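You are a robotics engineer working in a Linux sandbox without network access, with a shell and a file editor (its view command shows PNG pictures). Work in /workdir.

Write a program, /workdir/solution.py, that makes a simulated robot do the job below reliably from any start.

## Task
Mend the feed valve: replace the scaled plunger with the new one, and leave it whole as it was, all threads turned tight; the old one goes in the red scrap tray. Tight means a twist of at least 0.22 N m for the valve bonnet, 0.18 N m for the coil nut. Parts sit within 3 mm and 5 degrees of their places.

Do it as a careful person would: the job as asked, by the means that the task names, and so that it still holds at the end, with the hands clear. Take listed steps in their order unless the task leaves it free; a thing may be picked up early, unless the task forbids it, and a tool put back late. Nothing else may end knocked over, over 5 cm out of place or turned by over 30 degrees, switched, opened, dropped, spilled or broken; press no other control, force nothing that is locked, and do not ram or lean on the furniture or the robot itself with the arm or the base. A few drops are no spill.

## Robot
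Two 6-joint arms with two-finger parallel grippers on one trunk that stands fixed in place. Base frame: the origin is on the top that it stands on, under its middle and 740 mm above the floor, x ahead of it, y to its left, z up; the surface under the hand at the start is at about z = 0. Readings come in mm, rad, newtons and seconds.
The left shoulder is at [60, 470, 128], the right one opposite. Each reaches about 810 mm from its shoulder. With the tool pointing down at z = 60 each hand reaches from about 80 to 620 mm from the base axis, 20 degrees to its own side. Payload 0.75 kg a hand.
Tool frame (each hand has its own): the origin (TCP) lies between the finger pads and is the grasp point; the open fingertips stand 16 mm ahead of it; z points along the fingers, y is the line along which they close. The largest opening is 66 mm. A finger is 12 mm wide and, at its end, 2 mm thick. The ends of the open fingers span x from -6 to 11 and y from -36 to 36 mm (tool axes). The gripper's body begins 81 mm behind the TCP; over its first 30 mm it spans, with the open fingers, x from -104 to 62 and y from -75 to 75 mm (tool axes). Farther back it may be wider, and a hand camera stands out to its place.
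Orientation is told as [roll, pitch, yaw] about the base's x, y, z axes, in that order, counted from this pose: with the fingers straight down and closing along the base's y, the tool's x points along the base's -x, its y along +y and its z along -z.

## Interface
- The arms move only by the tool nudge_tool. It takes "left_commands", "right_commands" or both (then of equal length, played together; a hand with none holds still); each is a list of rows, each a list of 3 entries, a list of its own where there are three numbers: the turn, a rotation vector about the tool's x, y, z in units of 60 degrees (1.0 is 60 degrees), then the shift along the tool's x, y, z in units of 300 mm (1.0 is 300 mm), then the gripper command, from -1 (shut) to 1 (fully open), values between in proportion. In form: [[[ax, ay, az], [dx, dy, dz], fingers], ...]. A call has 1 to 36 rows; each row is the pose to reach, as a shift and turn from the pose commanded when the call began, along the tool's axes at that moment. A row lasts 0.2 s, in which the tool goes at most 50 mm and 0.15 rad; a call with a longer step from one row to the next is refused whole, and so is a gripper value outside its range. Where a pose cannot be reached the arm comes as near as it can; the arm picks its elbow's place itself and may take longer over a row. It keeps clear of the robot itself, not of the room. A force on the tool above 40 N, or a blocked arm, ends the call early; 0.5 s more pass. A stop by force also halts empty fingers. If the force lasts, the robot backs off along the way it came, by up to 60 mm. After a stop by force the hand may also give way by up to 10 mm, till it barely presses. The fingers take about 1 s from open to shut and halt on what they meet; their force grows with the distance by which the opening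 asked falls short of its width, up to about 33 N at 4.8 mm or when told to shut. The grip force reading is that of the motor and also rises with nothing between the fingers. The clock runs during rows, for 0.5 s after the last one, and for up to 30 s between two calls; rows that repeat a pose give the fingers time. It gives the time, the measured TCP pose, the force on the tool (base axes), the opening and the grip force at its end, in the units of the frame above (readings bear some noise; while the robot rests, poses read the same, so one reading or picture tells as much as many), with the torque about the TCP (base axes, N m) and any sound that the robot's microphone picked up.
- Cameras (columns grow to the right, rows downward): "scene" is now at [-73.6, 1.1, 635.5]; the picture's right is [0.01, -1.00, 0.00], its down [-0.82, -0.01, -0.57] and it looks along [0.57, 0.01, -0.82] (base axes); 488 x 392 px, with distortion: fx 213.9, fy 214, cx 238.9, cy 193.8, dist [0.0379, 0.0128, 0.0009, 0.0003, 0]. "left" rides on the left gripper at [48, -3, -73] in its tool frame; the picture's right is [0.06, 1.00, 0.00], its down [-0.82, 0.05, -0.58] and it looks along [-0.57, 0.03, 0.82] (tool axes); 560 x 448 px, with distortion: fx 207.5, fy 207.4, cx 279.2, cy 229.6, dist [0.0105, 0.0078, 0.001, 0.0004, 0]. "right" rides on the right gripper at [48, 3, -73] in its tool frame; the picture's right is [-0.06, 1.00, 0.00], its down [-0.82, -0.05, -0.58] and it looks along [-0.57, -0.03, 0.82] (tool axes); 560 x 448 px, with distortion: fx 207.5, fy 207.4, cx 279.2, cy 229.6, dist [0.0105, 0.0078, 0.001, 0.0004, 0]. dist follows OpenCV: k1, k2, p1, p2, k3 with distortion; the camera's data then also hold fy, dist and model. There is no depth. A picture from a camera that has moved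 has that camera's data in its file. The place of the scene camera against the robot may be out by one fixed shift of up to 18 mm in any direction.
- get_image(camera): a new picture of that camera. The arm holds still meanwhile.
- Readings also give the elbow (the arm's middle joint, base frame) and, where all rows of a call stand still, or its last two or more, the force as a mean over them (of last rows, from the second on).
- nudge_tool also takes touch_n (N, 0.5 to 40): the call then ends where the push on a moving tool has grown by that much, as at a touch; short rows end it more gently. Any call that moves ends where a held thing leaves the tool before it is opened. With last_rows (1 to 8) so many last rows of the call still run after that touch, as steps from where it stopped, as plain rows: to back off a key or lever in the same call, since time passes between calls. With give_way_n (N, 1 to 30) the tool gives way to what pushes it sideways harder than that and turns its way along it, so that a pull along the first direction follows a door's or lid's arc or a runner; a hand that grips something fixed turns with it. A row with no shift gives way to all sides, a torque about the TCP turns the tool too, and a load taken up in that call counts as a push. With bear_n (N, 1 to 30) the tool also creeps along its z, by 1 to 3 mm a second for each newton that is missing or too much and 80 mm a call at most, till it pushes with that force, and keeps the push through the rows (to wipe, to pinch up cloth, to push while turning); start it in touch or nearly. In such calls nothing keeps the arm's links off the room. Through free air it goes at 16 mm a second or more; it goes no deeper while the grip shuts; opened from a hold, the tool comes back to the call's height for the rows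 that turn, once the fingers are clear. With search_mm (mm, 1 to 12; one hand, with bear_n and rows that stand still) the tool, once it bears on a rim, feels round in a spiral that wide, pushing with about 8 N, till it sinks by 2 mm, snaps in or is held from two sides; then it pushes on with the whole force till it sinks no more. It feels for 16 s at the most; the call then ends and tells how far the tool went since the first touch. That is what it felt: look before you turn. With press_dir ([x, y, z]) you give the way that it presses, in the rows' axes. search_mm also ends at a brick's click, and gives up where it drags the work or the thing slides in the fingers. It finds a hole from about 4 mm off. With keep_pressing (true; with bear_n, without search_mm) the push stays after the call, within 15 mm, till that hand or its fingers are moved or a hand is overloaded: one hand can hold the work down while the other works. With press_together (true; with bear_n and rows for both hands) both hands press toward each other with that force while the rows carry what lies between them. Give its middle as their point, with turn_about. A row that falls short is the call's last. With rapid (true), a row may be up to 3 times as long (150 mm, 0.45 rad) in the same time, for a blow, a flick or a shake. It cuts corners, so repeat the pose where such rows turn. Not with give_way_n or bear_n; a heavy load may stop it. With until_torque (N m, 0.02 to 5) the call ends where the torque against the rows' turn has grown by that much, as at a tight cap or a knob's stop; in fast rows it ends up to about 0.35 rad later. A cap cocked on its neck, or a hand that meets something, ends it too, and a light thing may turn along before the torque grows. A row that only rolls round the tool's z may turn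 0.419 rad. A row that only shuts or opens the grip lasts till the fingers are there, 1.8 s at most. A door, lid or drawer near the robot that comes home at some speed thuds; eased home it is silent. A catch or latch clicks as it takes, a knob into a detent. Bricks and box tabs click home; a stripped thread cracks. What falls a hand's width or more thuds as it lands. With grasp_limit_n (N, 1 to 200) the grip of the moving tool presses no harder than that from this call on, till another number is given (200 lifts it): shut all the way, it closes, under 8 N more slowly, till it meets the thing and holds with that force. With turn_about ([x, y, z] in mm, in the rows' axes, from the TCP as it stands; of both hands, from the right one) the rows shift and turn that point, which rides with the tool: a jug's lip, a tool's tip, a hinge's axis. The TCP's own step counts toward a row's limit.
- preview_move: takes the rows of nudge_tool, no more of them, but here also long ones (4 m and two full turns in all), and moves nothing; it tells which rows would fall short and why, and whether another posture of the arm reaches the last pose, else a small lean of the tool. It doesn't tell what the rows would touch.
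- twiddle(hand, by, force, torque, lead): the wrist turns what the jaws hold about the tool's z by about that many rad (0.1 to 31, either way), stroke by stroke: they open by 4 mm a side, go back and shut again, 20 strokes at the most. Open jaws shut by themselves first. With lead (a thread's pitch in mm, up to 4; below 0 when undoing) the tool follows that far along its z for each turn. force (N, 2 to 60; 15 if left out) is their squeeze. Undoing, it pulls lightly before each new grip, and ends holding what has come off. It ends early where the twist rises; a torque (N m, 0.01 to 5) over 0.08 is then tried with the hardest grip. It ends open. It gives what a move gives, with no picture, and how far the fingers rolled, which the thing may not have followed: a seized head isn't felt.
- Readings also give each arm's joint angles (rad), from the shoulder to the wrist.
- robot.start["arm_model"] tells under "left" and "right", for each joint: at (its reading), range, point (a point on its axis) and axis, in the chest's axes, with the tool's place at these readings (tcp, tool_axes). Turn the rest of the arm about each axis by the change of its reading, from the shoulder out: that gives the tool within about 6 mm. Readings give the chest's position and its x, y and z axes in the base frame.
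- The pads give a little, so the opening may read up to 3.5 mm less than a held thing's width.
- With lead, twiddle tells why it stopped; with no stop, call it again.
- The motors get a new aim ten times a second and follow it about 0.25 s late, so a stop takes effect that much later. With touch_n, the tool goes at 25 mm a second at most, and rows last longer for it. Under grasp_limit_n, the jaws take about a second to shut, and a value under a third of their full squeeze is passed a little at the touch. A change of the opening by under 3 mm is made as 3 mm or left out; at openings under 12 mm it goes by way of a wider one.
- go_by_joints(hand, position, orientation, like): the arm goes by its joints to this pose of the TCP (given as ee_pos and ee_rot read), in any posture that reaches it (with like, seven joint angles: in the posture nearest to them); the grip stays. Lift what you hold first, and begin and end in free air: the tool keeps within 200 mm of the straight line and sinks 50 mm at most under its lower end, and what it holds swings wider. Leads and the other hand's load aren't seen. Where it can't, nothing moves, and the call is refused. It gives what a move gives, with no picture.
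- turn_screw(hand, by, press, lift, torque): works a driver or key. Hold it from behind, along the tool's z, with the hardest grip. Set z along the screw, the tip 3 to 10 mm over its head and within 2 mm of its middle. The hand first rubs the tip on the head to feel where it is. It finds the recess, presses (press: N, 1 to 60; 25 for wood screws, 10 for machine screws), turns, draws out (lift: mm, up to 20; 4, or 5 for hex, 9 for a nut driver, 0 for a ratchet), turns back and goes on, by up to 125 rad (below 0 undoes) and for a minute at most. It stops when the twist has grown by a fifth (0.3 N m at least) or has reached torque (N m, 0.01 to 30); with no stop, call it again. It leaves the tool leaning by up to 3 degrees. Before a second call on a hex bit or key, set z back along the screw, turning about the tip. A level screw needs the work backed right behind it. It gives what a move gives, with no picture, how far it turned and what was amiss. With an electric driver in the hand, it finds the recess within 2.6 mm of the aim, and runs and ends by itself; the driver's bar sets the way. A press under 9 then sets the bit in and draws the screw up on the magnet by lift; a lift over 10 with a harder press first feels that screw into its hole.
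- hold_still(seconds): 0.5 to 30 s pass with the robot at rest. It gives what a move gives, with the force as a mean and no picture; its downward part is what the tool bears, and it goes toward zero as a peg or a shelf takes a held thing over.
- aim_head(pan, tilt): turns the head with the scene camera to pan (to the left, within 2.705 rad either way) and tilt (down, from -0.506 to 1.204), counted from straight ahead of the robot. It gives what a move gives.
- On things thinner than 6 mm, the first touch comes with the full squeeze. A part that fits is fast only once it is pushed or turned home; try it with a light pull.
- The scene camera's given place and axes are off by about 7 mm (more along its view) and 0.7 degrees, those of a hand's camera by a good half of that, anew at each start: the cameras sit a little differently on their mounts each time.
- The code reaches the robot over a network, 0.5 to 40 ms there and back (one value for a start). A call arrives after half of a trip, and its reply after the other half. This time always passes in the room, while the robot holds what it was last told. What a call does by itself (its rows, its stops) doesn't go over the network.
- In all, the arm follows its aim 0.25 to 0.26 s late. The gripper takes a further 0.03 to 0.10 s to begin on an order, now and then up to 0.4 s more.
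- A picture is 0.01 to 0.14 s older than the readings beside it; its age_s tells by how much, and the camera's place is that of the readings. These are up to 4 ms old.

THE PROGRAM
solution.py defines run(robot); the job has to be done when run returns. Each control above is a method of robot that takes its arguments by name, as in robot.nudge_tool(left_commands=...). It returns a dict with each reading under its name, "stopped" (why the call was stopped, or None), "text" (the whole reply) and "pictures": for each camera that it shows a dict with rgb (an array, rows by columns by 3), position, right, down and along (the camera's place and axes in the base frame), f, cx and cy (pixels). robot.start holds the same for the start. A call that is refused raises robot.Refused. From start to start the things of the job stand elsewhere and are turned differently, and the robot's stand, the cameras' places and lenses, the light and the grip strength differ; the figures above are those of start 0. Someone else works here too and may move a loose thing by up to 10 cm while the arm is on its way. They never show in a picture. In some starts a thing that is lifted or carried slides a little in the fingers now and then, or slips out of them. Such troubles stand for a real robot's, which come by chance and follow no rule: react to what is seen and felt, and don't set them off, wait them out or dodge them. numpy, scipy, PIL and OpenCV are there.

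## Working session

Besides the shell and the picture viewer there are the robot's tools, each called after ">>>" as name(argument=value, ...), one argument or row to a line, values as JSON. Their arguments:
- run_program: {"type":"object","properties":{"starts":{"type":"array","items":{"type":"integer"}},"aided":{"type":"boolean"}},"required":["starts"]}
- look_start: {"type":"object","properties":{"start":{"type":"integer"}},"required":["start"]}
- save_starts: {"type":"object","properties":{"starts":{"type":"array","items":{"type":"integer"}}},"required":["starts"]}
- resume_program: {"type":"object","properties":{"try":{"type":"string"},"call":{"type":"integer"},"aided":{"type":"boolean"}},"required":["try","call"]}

Start 0 reads:
clock: 0.0
left_ee_pos: [277.2, 81.1, 271.7]
left_ee_rot: [0.017, 0.012, -0.005]
left_contact_force: [-0.2, 0.5, 0.0]
left_ft_torque: [0.02, 0.03, 0.03]
left_grip_width: 66.0
left_grasp_force: 0.0
left_joint angles: [1.061, 0.361, 0.0, 0.927, 0.002, 1.874, 1.054]
left_elbow: [138.8, 329.0, 388.0]
right_ee_pos: [261.9, -121.2, 303.7]
right_ee_rot: [-0.018, 0.012, 0.007]
right_contact_force: [0.1, 0.7, -1.0]
right_ft_torque: [0.03, -0.01, -0.02]
right_grip_width: 66.0
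right_grasp_force: 0.2
right_joint angles: [1.045, 0.216, 0.0, 1.031, 0.002, 1.916, 1.038]
right_elbow: [121.9, -364.0, 408.2]
chest position: [-0.1, -0.0, 128.1]
chest axes: [[1.0, 0.0004, 0.0], [-0.0004, 1.0, 0.0], [0.0, 0.0, 1.0]]
head pan, tilt: [0.014, 0.969]
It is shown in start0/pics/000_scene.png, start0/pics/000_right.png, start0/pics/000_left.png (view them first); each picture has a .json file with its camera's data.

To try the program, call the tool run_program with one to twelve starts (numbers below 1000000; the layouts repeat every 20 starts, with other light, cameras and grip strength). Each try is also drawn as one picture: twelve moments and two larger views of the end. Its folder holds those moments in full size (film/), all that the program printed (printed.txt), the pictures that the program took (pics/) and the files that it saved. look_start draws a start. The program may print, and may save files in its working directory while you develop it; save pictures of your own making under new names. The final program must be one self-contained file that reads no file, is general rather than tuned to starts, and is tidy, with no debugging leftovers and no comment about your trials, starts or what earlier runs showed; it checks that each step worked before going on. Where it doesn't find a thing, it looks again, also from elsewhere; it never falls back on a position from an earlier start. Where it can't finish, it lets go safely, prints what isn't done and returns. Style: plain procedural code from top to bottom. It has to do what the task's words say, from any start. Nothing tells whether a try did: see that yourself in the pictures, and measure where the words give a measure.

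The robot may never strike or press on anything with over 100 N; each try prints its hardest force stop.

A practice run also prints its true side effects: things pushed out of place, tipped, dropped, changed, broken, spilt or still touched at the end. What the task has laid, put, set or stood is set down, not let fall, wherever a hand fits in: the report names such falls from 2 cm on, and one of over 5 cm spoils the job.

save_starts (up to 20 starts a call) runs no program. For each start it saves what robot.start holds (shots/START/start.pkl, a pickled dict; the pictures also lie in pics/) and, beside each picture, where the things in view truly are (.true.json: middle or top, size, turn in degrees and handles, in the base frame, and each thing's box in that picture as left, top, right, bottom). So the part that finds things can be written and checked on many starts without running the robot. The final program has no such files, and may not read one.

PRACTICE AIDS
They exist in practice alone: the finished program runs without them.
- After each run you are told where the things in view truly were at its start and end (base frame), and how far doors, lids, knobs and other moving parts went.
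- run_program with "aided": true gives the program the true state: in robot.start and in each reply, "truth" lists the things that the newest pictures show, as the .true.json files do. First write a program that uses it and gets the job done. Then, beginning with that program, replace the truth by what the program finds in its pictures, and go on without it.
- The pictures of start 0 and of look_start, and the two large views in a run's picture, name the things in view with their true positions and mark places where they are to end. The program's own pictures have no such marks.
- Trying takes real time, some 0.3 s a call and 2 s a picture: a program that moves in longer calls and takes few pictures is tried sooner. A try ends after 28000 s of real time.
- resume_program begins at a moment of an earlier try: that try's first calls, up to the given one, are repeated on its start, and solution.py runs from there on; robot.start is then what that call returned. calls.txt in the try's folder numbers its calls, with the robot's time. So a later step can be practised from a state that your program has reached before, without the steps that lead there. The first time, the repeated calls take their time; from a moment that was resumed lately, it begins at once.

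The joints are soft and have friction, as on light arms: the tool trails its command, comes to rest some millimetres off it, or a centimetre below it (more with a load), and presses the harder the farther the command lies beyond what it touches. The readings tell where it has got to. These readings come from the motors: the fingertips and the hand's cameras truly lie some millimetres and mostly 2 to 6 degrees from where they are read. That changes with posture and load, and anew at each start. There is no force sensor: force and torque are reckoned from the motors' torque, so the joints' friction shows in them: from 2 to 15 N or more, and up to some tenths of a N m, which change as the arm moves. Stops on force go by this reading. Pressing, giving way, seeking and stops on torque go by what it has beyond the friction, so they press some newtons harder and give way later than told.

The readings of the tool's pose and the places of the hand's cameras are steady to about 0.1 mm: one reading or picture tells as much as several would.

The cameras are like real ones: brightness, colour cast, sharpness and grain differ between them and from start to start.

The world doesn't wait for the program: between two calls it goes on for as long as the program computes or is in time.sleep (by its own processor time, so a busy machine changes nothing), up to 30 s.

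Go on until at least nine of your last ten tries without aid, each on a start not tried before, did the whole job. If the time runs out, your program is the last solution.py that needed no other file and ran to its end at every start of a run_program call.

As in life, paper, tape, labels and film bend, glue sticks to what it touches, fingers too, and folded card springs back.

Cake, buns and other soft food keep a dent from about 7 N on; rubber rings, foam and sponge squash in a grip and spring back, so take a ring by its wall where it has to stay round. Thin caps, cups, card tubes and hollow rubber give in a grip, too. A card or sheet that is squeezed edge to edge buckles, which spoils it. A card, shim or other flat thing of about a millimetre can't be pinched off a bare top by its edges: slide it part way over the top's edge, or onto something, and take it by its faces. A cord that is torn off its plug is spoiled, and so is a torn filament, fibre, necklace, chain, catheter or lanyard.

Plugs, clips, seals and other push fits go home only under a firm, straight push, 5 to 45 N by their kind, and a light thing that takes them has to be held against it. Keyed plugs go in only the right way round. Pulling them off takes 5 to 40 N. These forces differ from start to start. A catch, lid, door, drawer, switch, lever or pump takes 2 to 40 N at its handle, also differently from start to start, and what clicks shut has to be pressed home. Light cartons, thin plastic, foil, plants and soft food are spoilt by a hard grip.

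```bash
cd /workdir; ls -laR . | head -50; cat start0/pics/*.json; nproc; free -g; python3 -c "import cv2, scipy, numpy; print(cv2.__version__, scipy.__version__, numpy.__version__)"; pip list 2>/dev/null
```

```text
.:
total 16
drwxr-xr-x  4 agent agent 4096 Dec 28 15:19 .
drwxr-xr-x 22 root  root  4096 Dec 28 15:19 ..
drwxr-xr-x  2 agent agent 4096 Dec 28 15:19 pics
drwxr-xr-x  3 agent agent 4096 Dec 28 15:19 start0

./pics:
total 8
drwxr-xr-x 2 agent agent 4096 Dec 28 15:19 .
drwxr-xr-x 4 agent agent 4096 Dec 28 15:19 ..

./start0:
total 12
drwxr-xr-x 3 agent agent 4096 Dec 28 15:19 .
drwxr-xr-x 4 agent agent 4096 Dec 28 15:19 ..
drwxr-xr-x 2 agent agent 4096 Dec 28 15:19 pics

./start0/pics:
total 844
drwxr-xr-x 2 agent agent   4096 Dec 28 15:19 .
drwxr-xr-x 3 agent agent   4096 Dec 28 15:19 ..
-rw-r--r-- 1 agent agent    270 Jan  1  1970 000_left.json
-rw-r--r-- 1 agent agent 325467 Jan  1  1970 000_left.png
-rw-r--r-- 1 agent agent    273 Jan  1  1970 000_right.json
-rw-r--r-- 1 agent agent 270949 Jan  1  1970 000_right.png
-rw-r--r-- 1 agent agent    269 Jan  1  1970 000_scene.json
-rw-r--r-- 1 agent agent 237948 Jan  1  1970 000_scene.png
{"position": [230.4, 76.4, 345.7], "right": [-0.0519, 0.9985, 0.0184], "down": [0.8243, 0.0324, 0.5654], "along": [0.5639, 0.0444, -0.8247], "f": 207.5, "cx": 279.2, "cy": 229.6, "fy": 207.4, "dist": [0.0105, 0.0078, 0.001, 0.0004, 0], "model": "radial", "age_s": 0.113}{"position": [214.5, -117.4, 377.3], "right": [0.0538, 0.9984, -0.0185], "down": [0.8242, -0.034, 0.5652], "along": [0.5637, -0.0457, -0.8248], "f": 207.5, "cx": 279.2, "cy": 229.6, "fy": 207.4, "dist": [0.0105, 0.0078, 0.001, 0.0004, 0], "model": "radial", "age_s": 0.116}{"position": [-73.6, 1.1, 635.5], "right": [0.0136, -0.9999, 0.0], "down": [-0.8236, -0.0112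, -0.5671], "along": [0.567, 0.0077, -0.8237], "f": 213.9, "cx": 238.9, "cy": 193.8, "fy": 214.0, "dist": [0.0379, 0.0128, 0.0009, 0.0003, 0], "model": "radial", "age_s": 0.116}2
               total        used        free      shared  buff/cache   available
Mem:               3           0           3           0           0           3
Swap:              0           0           0
4.12.0 1.16.1 2.3.5
```

View /workdir/start0/pics/000_scene.png

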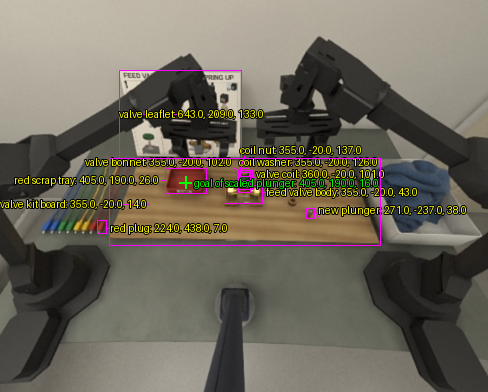

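View /workdir/start0/pics/000_right.png

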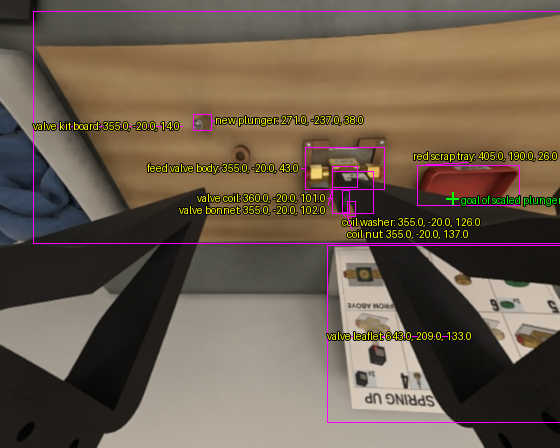

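View /workdir/start0/pics/000_left.png

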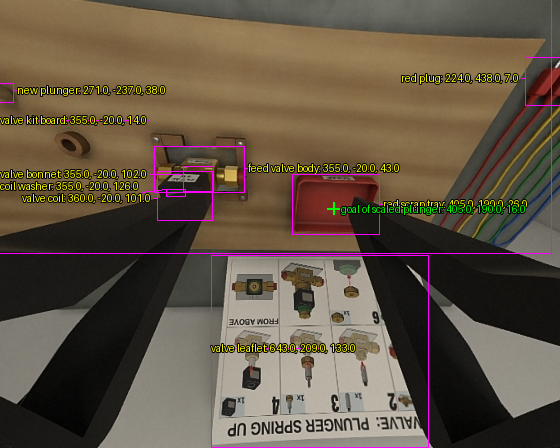

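>>> save_starts(
  starts=[0,1,2,3,4,5,6,7,8,9,10,11,12,13,14,15,16,17,18,19],
)

```text
shots/0: start.pkl, pics/000_scene.true.json, pics/000_right.true.json, pics/000_left.true.json
shots/1: start.pkl, pics/000_scene.true.json, pics/000_right.true.json, pics/000_left.true.json
shots/2: start.pkl, pics/000_scene.true.json, pics/000_right.true.json, pics/000_left.true.json
shots/3: start.pkl, pics/000_scene.true.json, pics/000_right.true.json, pics/000_left.true.json
shots/4: start.pkl, pics/000_scene.true.json, pics/000_right.true.json, pics/000_left.true.json
shots/5: start.pkl, pics/000_scene.true.json, pics/000_right.true.json, pics/000_left.true.json
shots/6: start.pkl, pics/000_scene.true.json, pics/000_right.true.json, pics/000_left.true.json
shots/7: start.pkl, pics/000_scene.true.json, pics/000_right.true.json, pics/000_left.true.json
shots/8: start.pkl, pics/000_scene.true.json, pics/000_right.true.json, pics/000_left.true.json
shots/9: start.pkl, pics/000_scene.true.json, pics/000_right.true.json, pics/000_left.true.json
shots/10: start.pkl, pics/000_scene.true.json, pics/000_right.true.json, pics/000_left.true.json
shots/11: start.pkl, pics/000_scene.true.json, pics/000_right.true.json, pics/000_left.true.json
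shots/12: start.pkl, pics/000_scene.true.json, pics/000_right.true.json, pics/000_left.true.json
shots/13: start.pkl, pics/000_scene.true.json, pics/000_right.true.json, pics/000_left.true.json
shots/14: start.pkl, pics/000_scene.true.json, pics/000_right.true.json, pics/000_left.true.json
shots/15: start.pkl, pics/000_scene.true.json, pics/000_right.true.json, pics/000_left.true.json
shots/16: start.pkl, pics/000_scene.true.json, pics/000_right.true.json, pics/000_left.true.json
shots/17: start.pkl, pics/000_scene.true.json, pics/000_right.true.json, pics/000_left.true.json
shots/18: start.pkl, pics/000_scene.true.json, pics/000_right.true.json, pics/000_left.true.json
shots/19: start.pkl, pics/000_scene.true.json, pics/000_right.true.json, pics/000_left.true.json
```

>>> look_start(
  start=1,
)

```text
clock: 0.0
left_ee_pos: [279.0, 73.2, 271.3]
left_ee_rot: [0.018, 0.011, -0.009]
left_contact_force: [-0.6, -0.8, -0.5]
left_ft_torque: [-0.03, 0.02, 0.0]
left_grip_width: 66.0
left_grasp_force: 0.1
left_joint angles: [1.066, 0.398, 0.0, 0.869, 0.002, 1.895, 1.058]
left_elbow: [143.0, 320.0, 381.0]
right_ee_pos: [317.6, -154.4, 272.4]
right_ee_rot: [-0.016, 0.014, 0.007]
right_contact_force: [-0.4, -0.1, 0.1]
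right_ft_torque: [-0.01, 0.0, -0.04]
right_grip_width: 66.0
right_grasp_force: 0.0
right_joint angles: [0.885, 0.199, 0.0, 1.164, 0.002, 1.799, 0.878]
right_elbow: [135.2, -379.1, 410.0]
chest position: [0.1, 0.1, 128.0]
chest axes: [[1.0, 0.0004, 0.0], [-0.0004, 1.0, 0.0], [0.0, 0.0, 1.0]]
head pan, tilt: [0.136, 0.773]
pictures: runs/002_start1/pics/000_scene.png, runs/002_start1/pics/000_right.png, runs/002_start1/pics/000_left.png
```

```bash
cd /workdir; cat shots/0/pics/000_scene.true.json; echo; python3 -c "
import pickle
d=pickle.load(open('shots/0/start.pkl','rb'))
for k,v in d.items():
    if k=='pictures':
        for c,p in v.items(): print(c,{a:(b if a!='rgb' else b.shape) for a,b in p.items()})
    else: print(k,repr(v))
"; ls shots/0/pics
```

```text
{"time_s": 0.0, "things": [{"name": "new plunger", "centre": [271.0, -237.0, 38.0], "size": [14.0, 14.0, 52.0], "yaw": 171.0, "tilt": 0, "foot_top_z": [12.0, 64.0], "box": [306, 208, 314, 218]}, {"name": "valve coil", "centre": [360.0, -20.0, 101.0], "size": [44.0, 53.0, 43.0], "yaw": -90.0, "tilt": 0, "foot_top_z": [79.0, 122.0], "box": [237, 170, 252, 189]}, {"name": "coil washer", "centre": [355.0, -20.0, 126.0], "size": [36.0, 34.0, 8.0], "yaw": -90.0, "tilt": 0, "foot_top_z": [122.0, 130.0], "box": [239, 172, 250, 180]}, {"name": "valve bonnet", "centre": [355.0, -20.0, 102.0], "size": [43.0, 43.0, 87.0], "yaw": -90.0, "tilt": 0, "foot_top_z": [58.0, 145.0], "box": [238, 170, 250, 192]}, {"name": "coil nut", "centre": [355.0, -20.0, 137.0], "size": [28.0, 28.0, 14.0], "yaw": -90.0, "tilt": 0, "foot_top_z": [130.0, 144.0], "box": [240, 168, 249, 176]}, {"name": "red scrap tray", "top": [405.0, 190.0, 16.0], "size": [120.0, 90.0], "yaw": -180.0}, {"name": "feed valve body", "centre": [355.0, -20.0, 43.0],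 "size": [124.0, 70.0, 62.0], "yaw": -90.0, "tilt": 0, "foot_top_z": [12.0, 74.0], "box": [225, 185, 262, 203]}, {"name": "valve kit board", "centre": [355.0, -20.0, 14.0], "size": [840.0, 340.0, 28.0], "yaw": -90.0, "tilt": 0, "foot_top_z": [0.0, 28.0], "box": [109, 158, 380, 245]}, {"name": "red scrap tray", "centre": [405.0, 190.0, 26.0], "size": [130.0, 100.0, 28.0], "yaw": -90.0, "tilt": 0, "foot_top_z": [12.0, 40.0], "box": [165, 168, 206, 193]}, {"name": "valve leaflet", "centre": [643.0, 209.0, 133.0], "size": [420.0, 193.0, 265.0], "yaw": -89.0, "tilt": 0, "foot_top_z": [0.0, 265.0], "box": [119, 70, 241, 158]}, {"name": "red plug", "centre": [224.0, 438.0, 7.0], "size": [14.0, 14.0, 48.0], "yaw": -90.0, "tilt": 90, "foot_top_z": [0.0, 14.0], "box": [97, 220, 106, 233]}]}
stopped None
text 'clock: 0.0\nleft_ee_pos: [277.2, 81.1, 271.7]\nleft_ee_rot: [0.017, 0.012, -0.005]\nleft_contact_force: [-0.2, 0.5, 0.0]\nleft_ft_torque: [0.02, 0.03, 0.03]\nleft_grip_width: 66.0\nleft_grasp_force: 0.0\nleft_joint angles: [1.061, 0.361, 0.0, 0.927, 0.002, 1.874, 1.054]\nleft_elbow: [138.8, 329.0, 388.0]\nright_ee_pos: [261.9, -121.2, 303.7]\nright_ee_rot: [-0.018, 0.012, 0.007]\nright_contact_force: [0.1, 0.7, -1.0]\nright_ft_torque: [0.03, -0.01, -0.02]\nright_grip_width: 66.0\nright_grasp_force: 0.2\nright_joint angles: [1.045, 0.216, 0.0, 1.031, 0.002, 1.916, 1.038]\nright_elbow: [121.9, -364.0, 408.2]\nchest position: [-0.1, -0.0, 128.1]\nchest axes: [[1.0, 0.0004, 0.0], [-0.0004, 1.0, 0.0], [0.0, 0.0, 1.0]]\nhead pan, tilt: [0.014, 0.969]'
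clock 0.0
left_ee_pos [277.2, 81.1, 271.7]
left_ee_rot [0.017, 0.012, -0.005]
left_contact_force [-0.2, 0.5, 0.0]
left_ft_torque [0.02, 0.03, 0.03]
left_grip_width 66.0
left_grasp_force 0.0
left_joint angles [1.061, 0.361, 0.0, 0.927, 0.002, 1.874, 1.054]
left_elbow [138.8, 329.0, 388.0]
right_ee_pos [261.9, -121.2, 303.7]
right_ee_rot [-0.018, 0.012, 0.007]
right_contact_force [0.1, 0.7, -1.0]
right_ft_torque [0.03, -0.01, -0.02]
right_grip_width 66.0
right_grasp_force 0.2
right_joint angles [1.045, 0.216, 0.0, 1.031, 0.002, 1.916, 1.038]
right_elbow [121.9, -364.0, 408.2]
chest position [-0.1, -0.0, 128.1]
chest axes [[1.0, 0.0004, 0.0], [-0.0004, 1.0, 0.0], [0.0, 0.0, 1.0]]
head pan, tilt [0.014, 0.969]
scene {'position': array([-73.6,   1.1, 635.5]), 'right': array([ 0.0136, -0.9999,  0.    ]), 'down': array([-0.8236, -0.0112, -0.5671]), 'along': array([ 0.567 ,  0.0077, -0.8237]), 'f': 213.9, 'cx': 238.9, 'cy': 193.8, 'fy': 214.0, 'dist': array([0.0379, 0.0128, 0.0009, 0.0003, 0.    ]), 'model': 'radial', 'age_s': 0.116, 'rgb': (392, 488, 3)}
right {'position': array([ 214.5, -117.4,  377.3]), 'right': array([ 0.0538,  0.9984, -0.0185]), 'down': array([ 0.8242, -0.034 ,  0.5652]), 'along': array([ 0.5637, -0.0457, -0.8248]), 'f': 207.5, 'cx': 279.2, 'cy': 229.6, 'fy': 207.4, 'dist': array([0.0105, 0.0078, 0.001 , 0.0004, 0.    ]), 'model': 'radial', 'age_s': 0.116, 'rgb': (448, 560, 3)}
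left {'position': array([230.4,  76.4, 345.7]), 'right': array([-0.0519,  0.9985,  0.0184]), 'down': array([0.8243, 0.0324, 0.5654]), 'along': array([ 0.5639,  0.0444, -0.8247]), 'f': 207.5, 'cx': 279.2, 'cy': 229.6, 'fy': 207.4, 'dist': array([0.0105, 0.0078, 0.001 , 0.0004, 0.    ]), 'model': 'radial', 'age_s': 0.113, 'rgb': (448, 560, 3)}
arm_model {'left': {'at': [1.06029, 0.36093, 0.00017, 0.92729, 0.00262, 1.87466, 1.054], 'range': [[-3.05433, 3.05433], [-1.81514, 1.22173], [0.0, 0.0], [0.03491, 3.10669], [-3.05433, 3.05433], [-1.8326, 2.19911], [-3.05433, 3.05433]], 'point': [[60.0, 470.0, -48.0], [60.0, 470.0, 0.0], [60.0, 470.0, 0.0], [139.0, 329.0, 259.7], [232.8, 161.4, 315.5], [279.7, 77.6, 343.3], [278.4, 79.4, 238.6]], 'axis': [[0.0, 0.0, -1.0], [0.8725, 0.4886, 0.0], [0.0, 0.0, 0.0], [0.8725, 0.4886, 0.0], [-0.4692, 0.8379, -0.2789], [0.8729, 0.4879, -0.0025], [0.0125, -0.0174, 0.9998]], 'slides': [False, False, False, False, False, False, False], 'tcp': [277.3, 81.1, 143.6], 'tool_axes': [[-0.9999, 0.0062, 0.0118], [0.0064, 0.9998, 0.0173], [-0.0117, 0.0173, -0.9998]]}, 'right': {'at': [1.04545, 0.21677, 0.0, 1.03097, 0.00157, 1.91585, 1.03777], 'range': [[-3.05433, 3.05433], [-1.81514, 1.22173], [0.0, 0.0], [0.03491, 3.10669], [-3.05433, 3.05433], [-1.8326, 2.19911], [-3.05433, 3.05433]], 'point': [[60.0, -470.0, -48.0], [60.0, -470.0, 0.0], [60.0, -470.0, 0.0], [121.5, -363.9, 280.2], [216.6, -199.8, 343.7], [264.2, -117.8, 375.5], [262.9, -119.7, 270.8]], 'axis': [[0.0, 0.0, 1.0], [-0.8652, 0.5015, 0.0], [0.0, 0.0, 0.0], [-0.8652, 0.5015, 0.0], [0.4756, 0.8204, 0.3175], [-0.8654, 0.5011, 0.0015], [-0.0123, -0.0182, -0.9998]], 'slides': [False, False, False, False, False, False, False], 'tcp': [261.8, -121.4, 175.8], 'tool_axes': [[-0.9999, -0.0073, 0.0117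], [-0.0075, 0.9998, -0.0182], [-0.0116, -0.0182, -0.9998]]}}
000_left.json
000_left.png
000_left.true.json
000_right.json
000_right.png
000_right.true.json
000_scene.json
000_scene.png
000_scene.true.json
```

View /workdir/runs/002_start1/pics/000_scene.png

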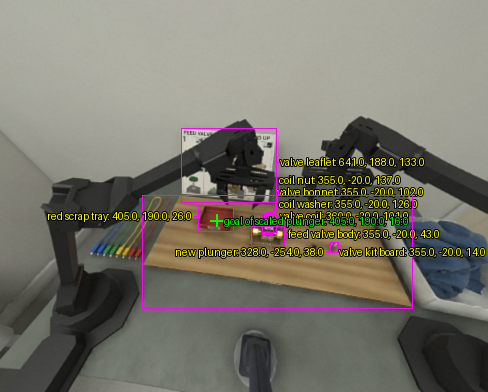

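```bash
cd /workdir; python3 -c "
import json,pickle
for s in range(20):
    T={}
    for c in ['scene','left','right']:
        for t in json.load(open(f'shots/{s}/pics/000_{c}.true.json'))['things']:
            if 'centre' in t: T[t['name']]=t
    d=pickle.load(open(f'shots/{s}/start.pkl','rb'))
    print(s,d['left_ee_pos'],d['right_ee_pos'],d['head pan, tilt'],d['chest position'],d['pictures']['scene']['position'], d['pictures']['left']['f'], d['pictures']['left']['rgb'].shape)
    for n,t in T.items(): print('    ',n,t['centre'],t['size'],t['yaw'],t['tilt'])
" | head -150
python3 -c "
from PIL import Image
W=Image.new('RGB',(488*4,392*3))
for s in range(12):
    W.paste(Image.open(f'/workdir/shots/{s}/pics/000_scene.png'),((s%4)*488,(s//4)*392))
W.save('/tmp/m.png')
"
```

```text
0 [277.2, 81.1, 271.7] [261.9, -121.2, 303.7] [0.014, 0.969] [-0.1, -0.0, 128.1] [-73.6   1.1 635.5] 207.5 (448, 560, 3)
     new plunger [271.0, -237.0, 38.0] [14.0, 14.0, 52.0] 171.0 0
     valve coil [360.0, -20.0, 101.0] [44.0, 53.0, 43.0] -90.0 0
     coil washer [355.0, -20.0, 126.0] [36.0, 34.0, 8.0] -90.0 0
     valve bonnet [355.0, -20.0, 102.0] [43.0, 43.0, 87.0] -90.0 0
     coil nut [355.0, -20.0, 137.0] [28.0, 28.0, 14.0] -90.0 0
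     feed valve body [355.0, -20.0, 43.0] [124.0, 70.0, 62.0] -90.0 0
     valve kit board [355.0, -20.0, 14.0] [840.0, 340.0, 28.0] -90.0 0
     red scrap tray [405.0, 190.0, 26.0] [130.0, 100.0, 28.0] -90.0 0
     valve leaflet [643.0, 209.0, 133.0] [420.0, 193.0, 265.0] -89.0 0
     red plug [224.0, 438.0, 7.0] [14.0, 14.0, 48.0] -90.0 90
1 [279.0, 73.2, 271.3] [317.6, -154.4, 272.4] [0.136, 0.773] [0.1, 0.1, 128.0] [-60.4  13.6 653.7] 207.5 (448, 560, 3)
     new plunger [328.0, -254.0, 38.0] [14.0, 14.0, 52.0] -54.0 0
     valve coil [360.0, -20.0, 101.0] [44.0, 53.0, 43.0] -90.0 0
     coil washer [355.0, -20.0, 126.0] [36.0, 34.0, 8.0] -90.0 0
     valve bonnet [355.0, -20.0, 102.0] [43.0, 43.0, 87.0] -90.0 0
     coil nut [355.0, -20.0, 137.0] [28.0, 28.0, 14.0] -90.0 0
     feed valve body [355.0, -20.0, 43.0] [124.0, 70.0, 62.0] -90.0 0
     valve kit board [355.0, -20.0, 14.0] [840.0, 340.0, 28.0] -90.0 0
     red scrap tray [405.0, 190.0, 26.0] [130.0, 100.0, 28.0] -90.0 0
     valve leaflet [641.0, 188.0, 133.0] [420.0, 193.0, 265.0] -90.0 0
2 [334.8, 112.3, 271.5] [316.2, -156.7, 272.4] [0.044, 0.979] [0.0, -0.0, 128.0] [-74.6   3.7 634.5] 207.5 (448, 560, 3)
     new plunger [260.0, -250.0, 38.0] [14.0, 14.0, 52.0] 125.0 0
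     valve coil [360.0, -20.0, 101.0] [44.0, 53.0, 43.0] -90.0 0
     coil washer [355.0, -20.0, 126.0] [36.0, 34.0, 8.0] -90.0 0
     valve bonnet [355.0, -20.0, 102.0] [43.0, 43.0, 87.0] -90.0 0
     coil nut [355.0, -20.0, 137.0] [28.0, 28.0, 14.0] -90.0 0
     feed valve body [355.0, -20.0, 43.0] [124.0, 70.0, 62.0] -90.0 0
     red scrap tray [405.0, 190.0, 26.0] [130.0, 100.0, 28.0] -90.0 0
     valve kit board [355.0, -20.0, 14.0] [840.0, 340.0, 28.0] -90.0 0
     valve leaflet [637.0, 195.0, 133.0] [420.0, 193.0, 265.0] -90.0 0
     red plug [224.0, 438.0, 7.0] [14.0, 14.0, 48.0] -90.0 90Traceback (most recent call last):
  File "<string>", line 10, in <module>
    for n,t in T.items(): print('    ',n,t['centre'],t['size'],t['yaw'],t['tilt'])
                                                     ~^^^^^^^^
KeyError: 'size'
```

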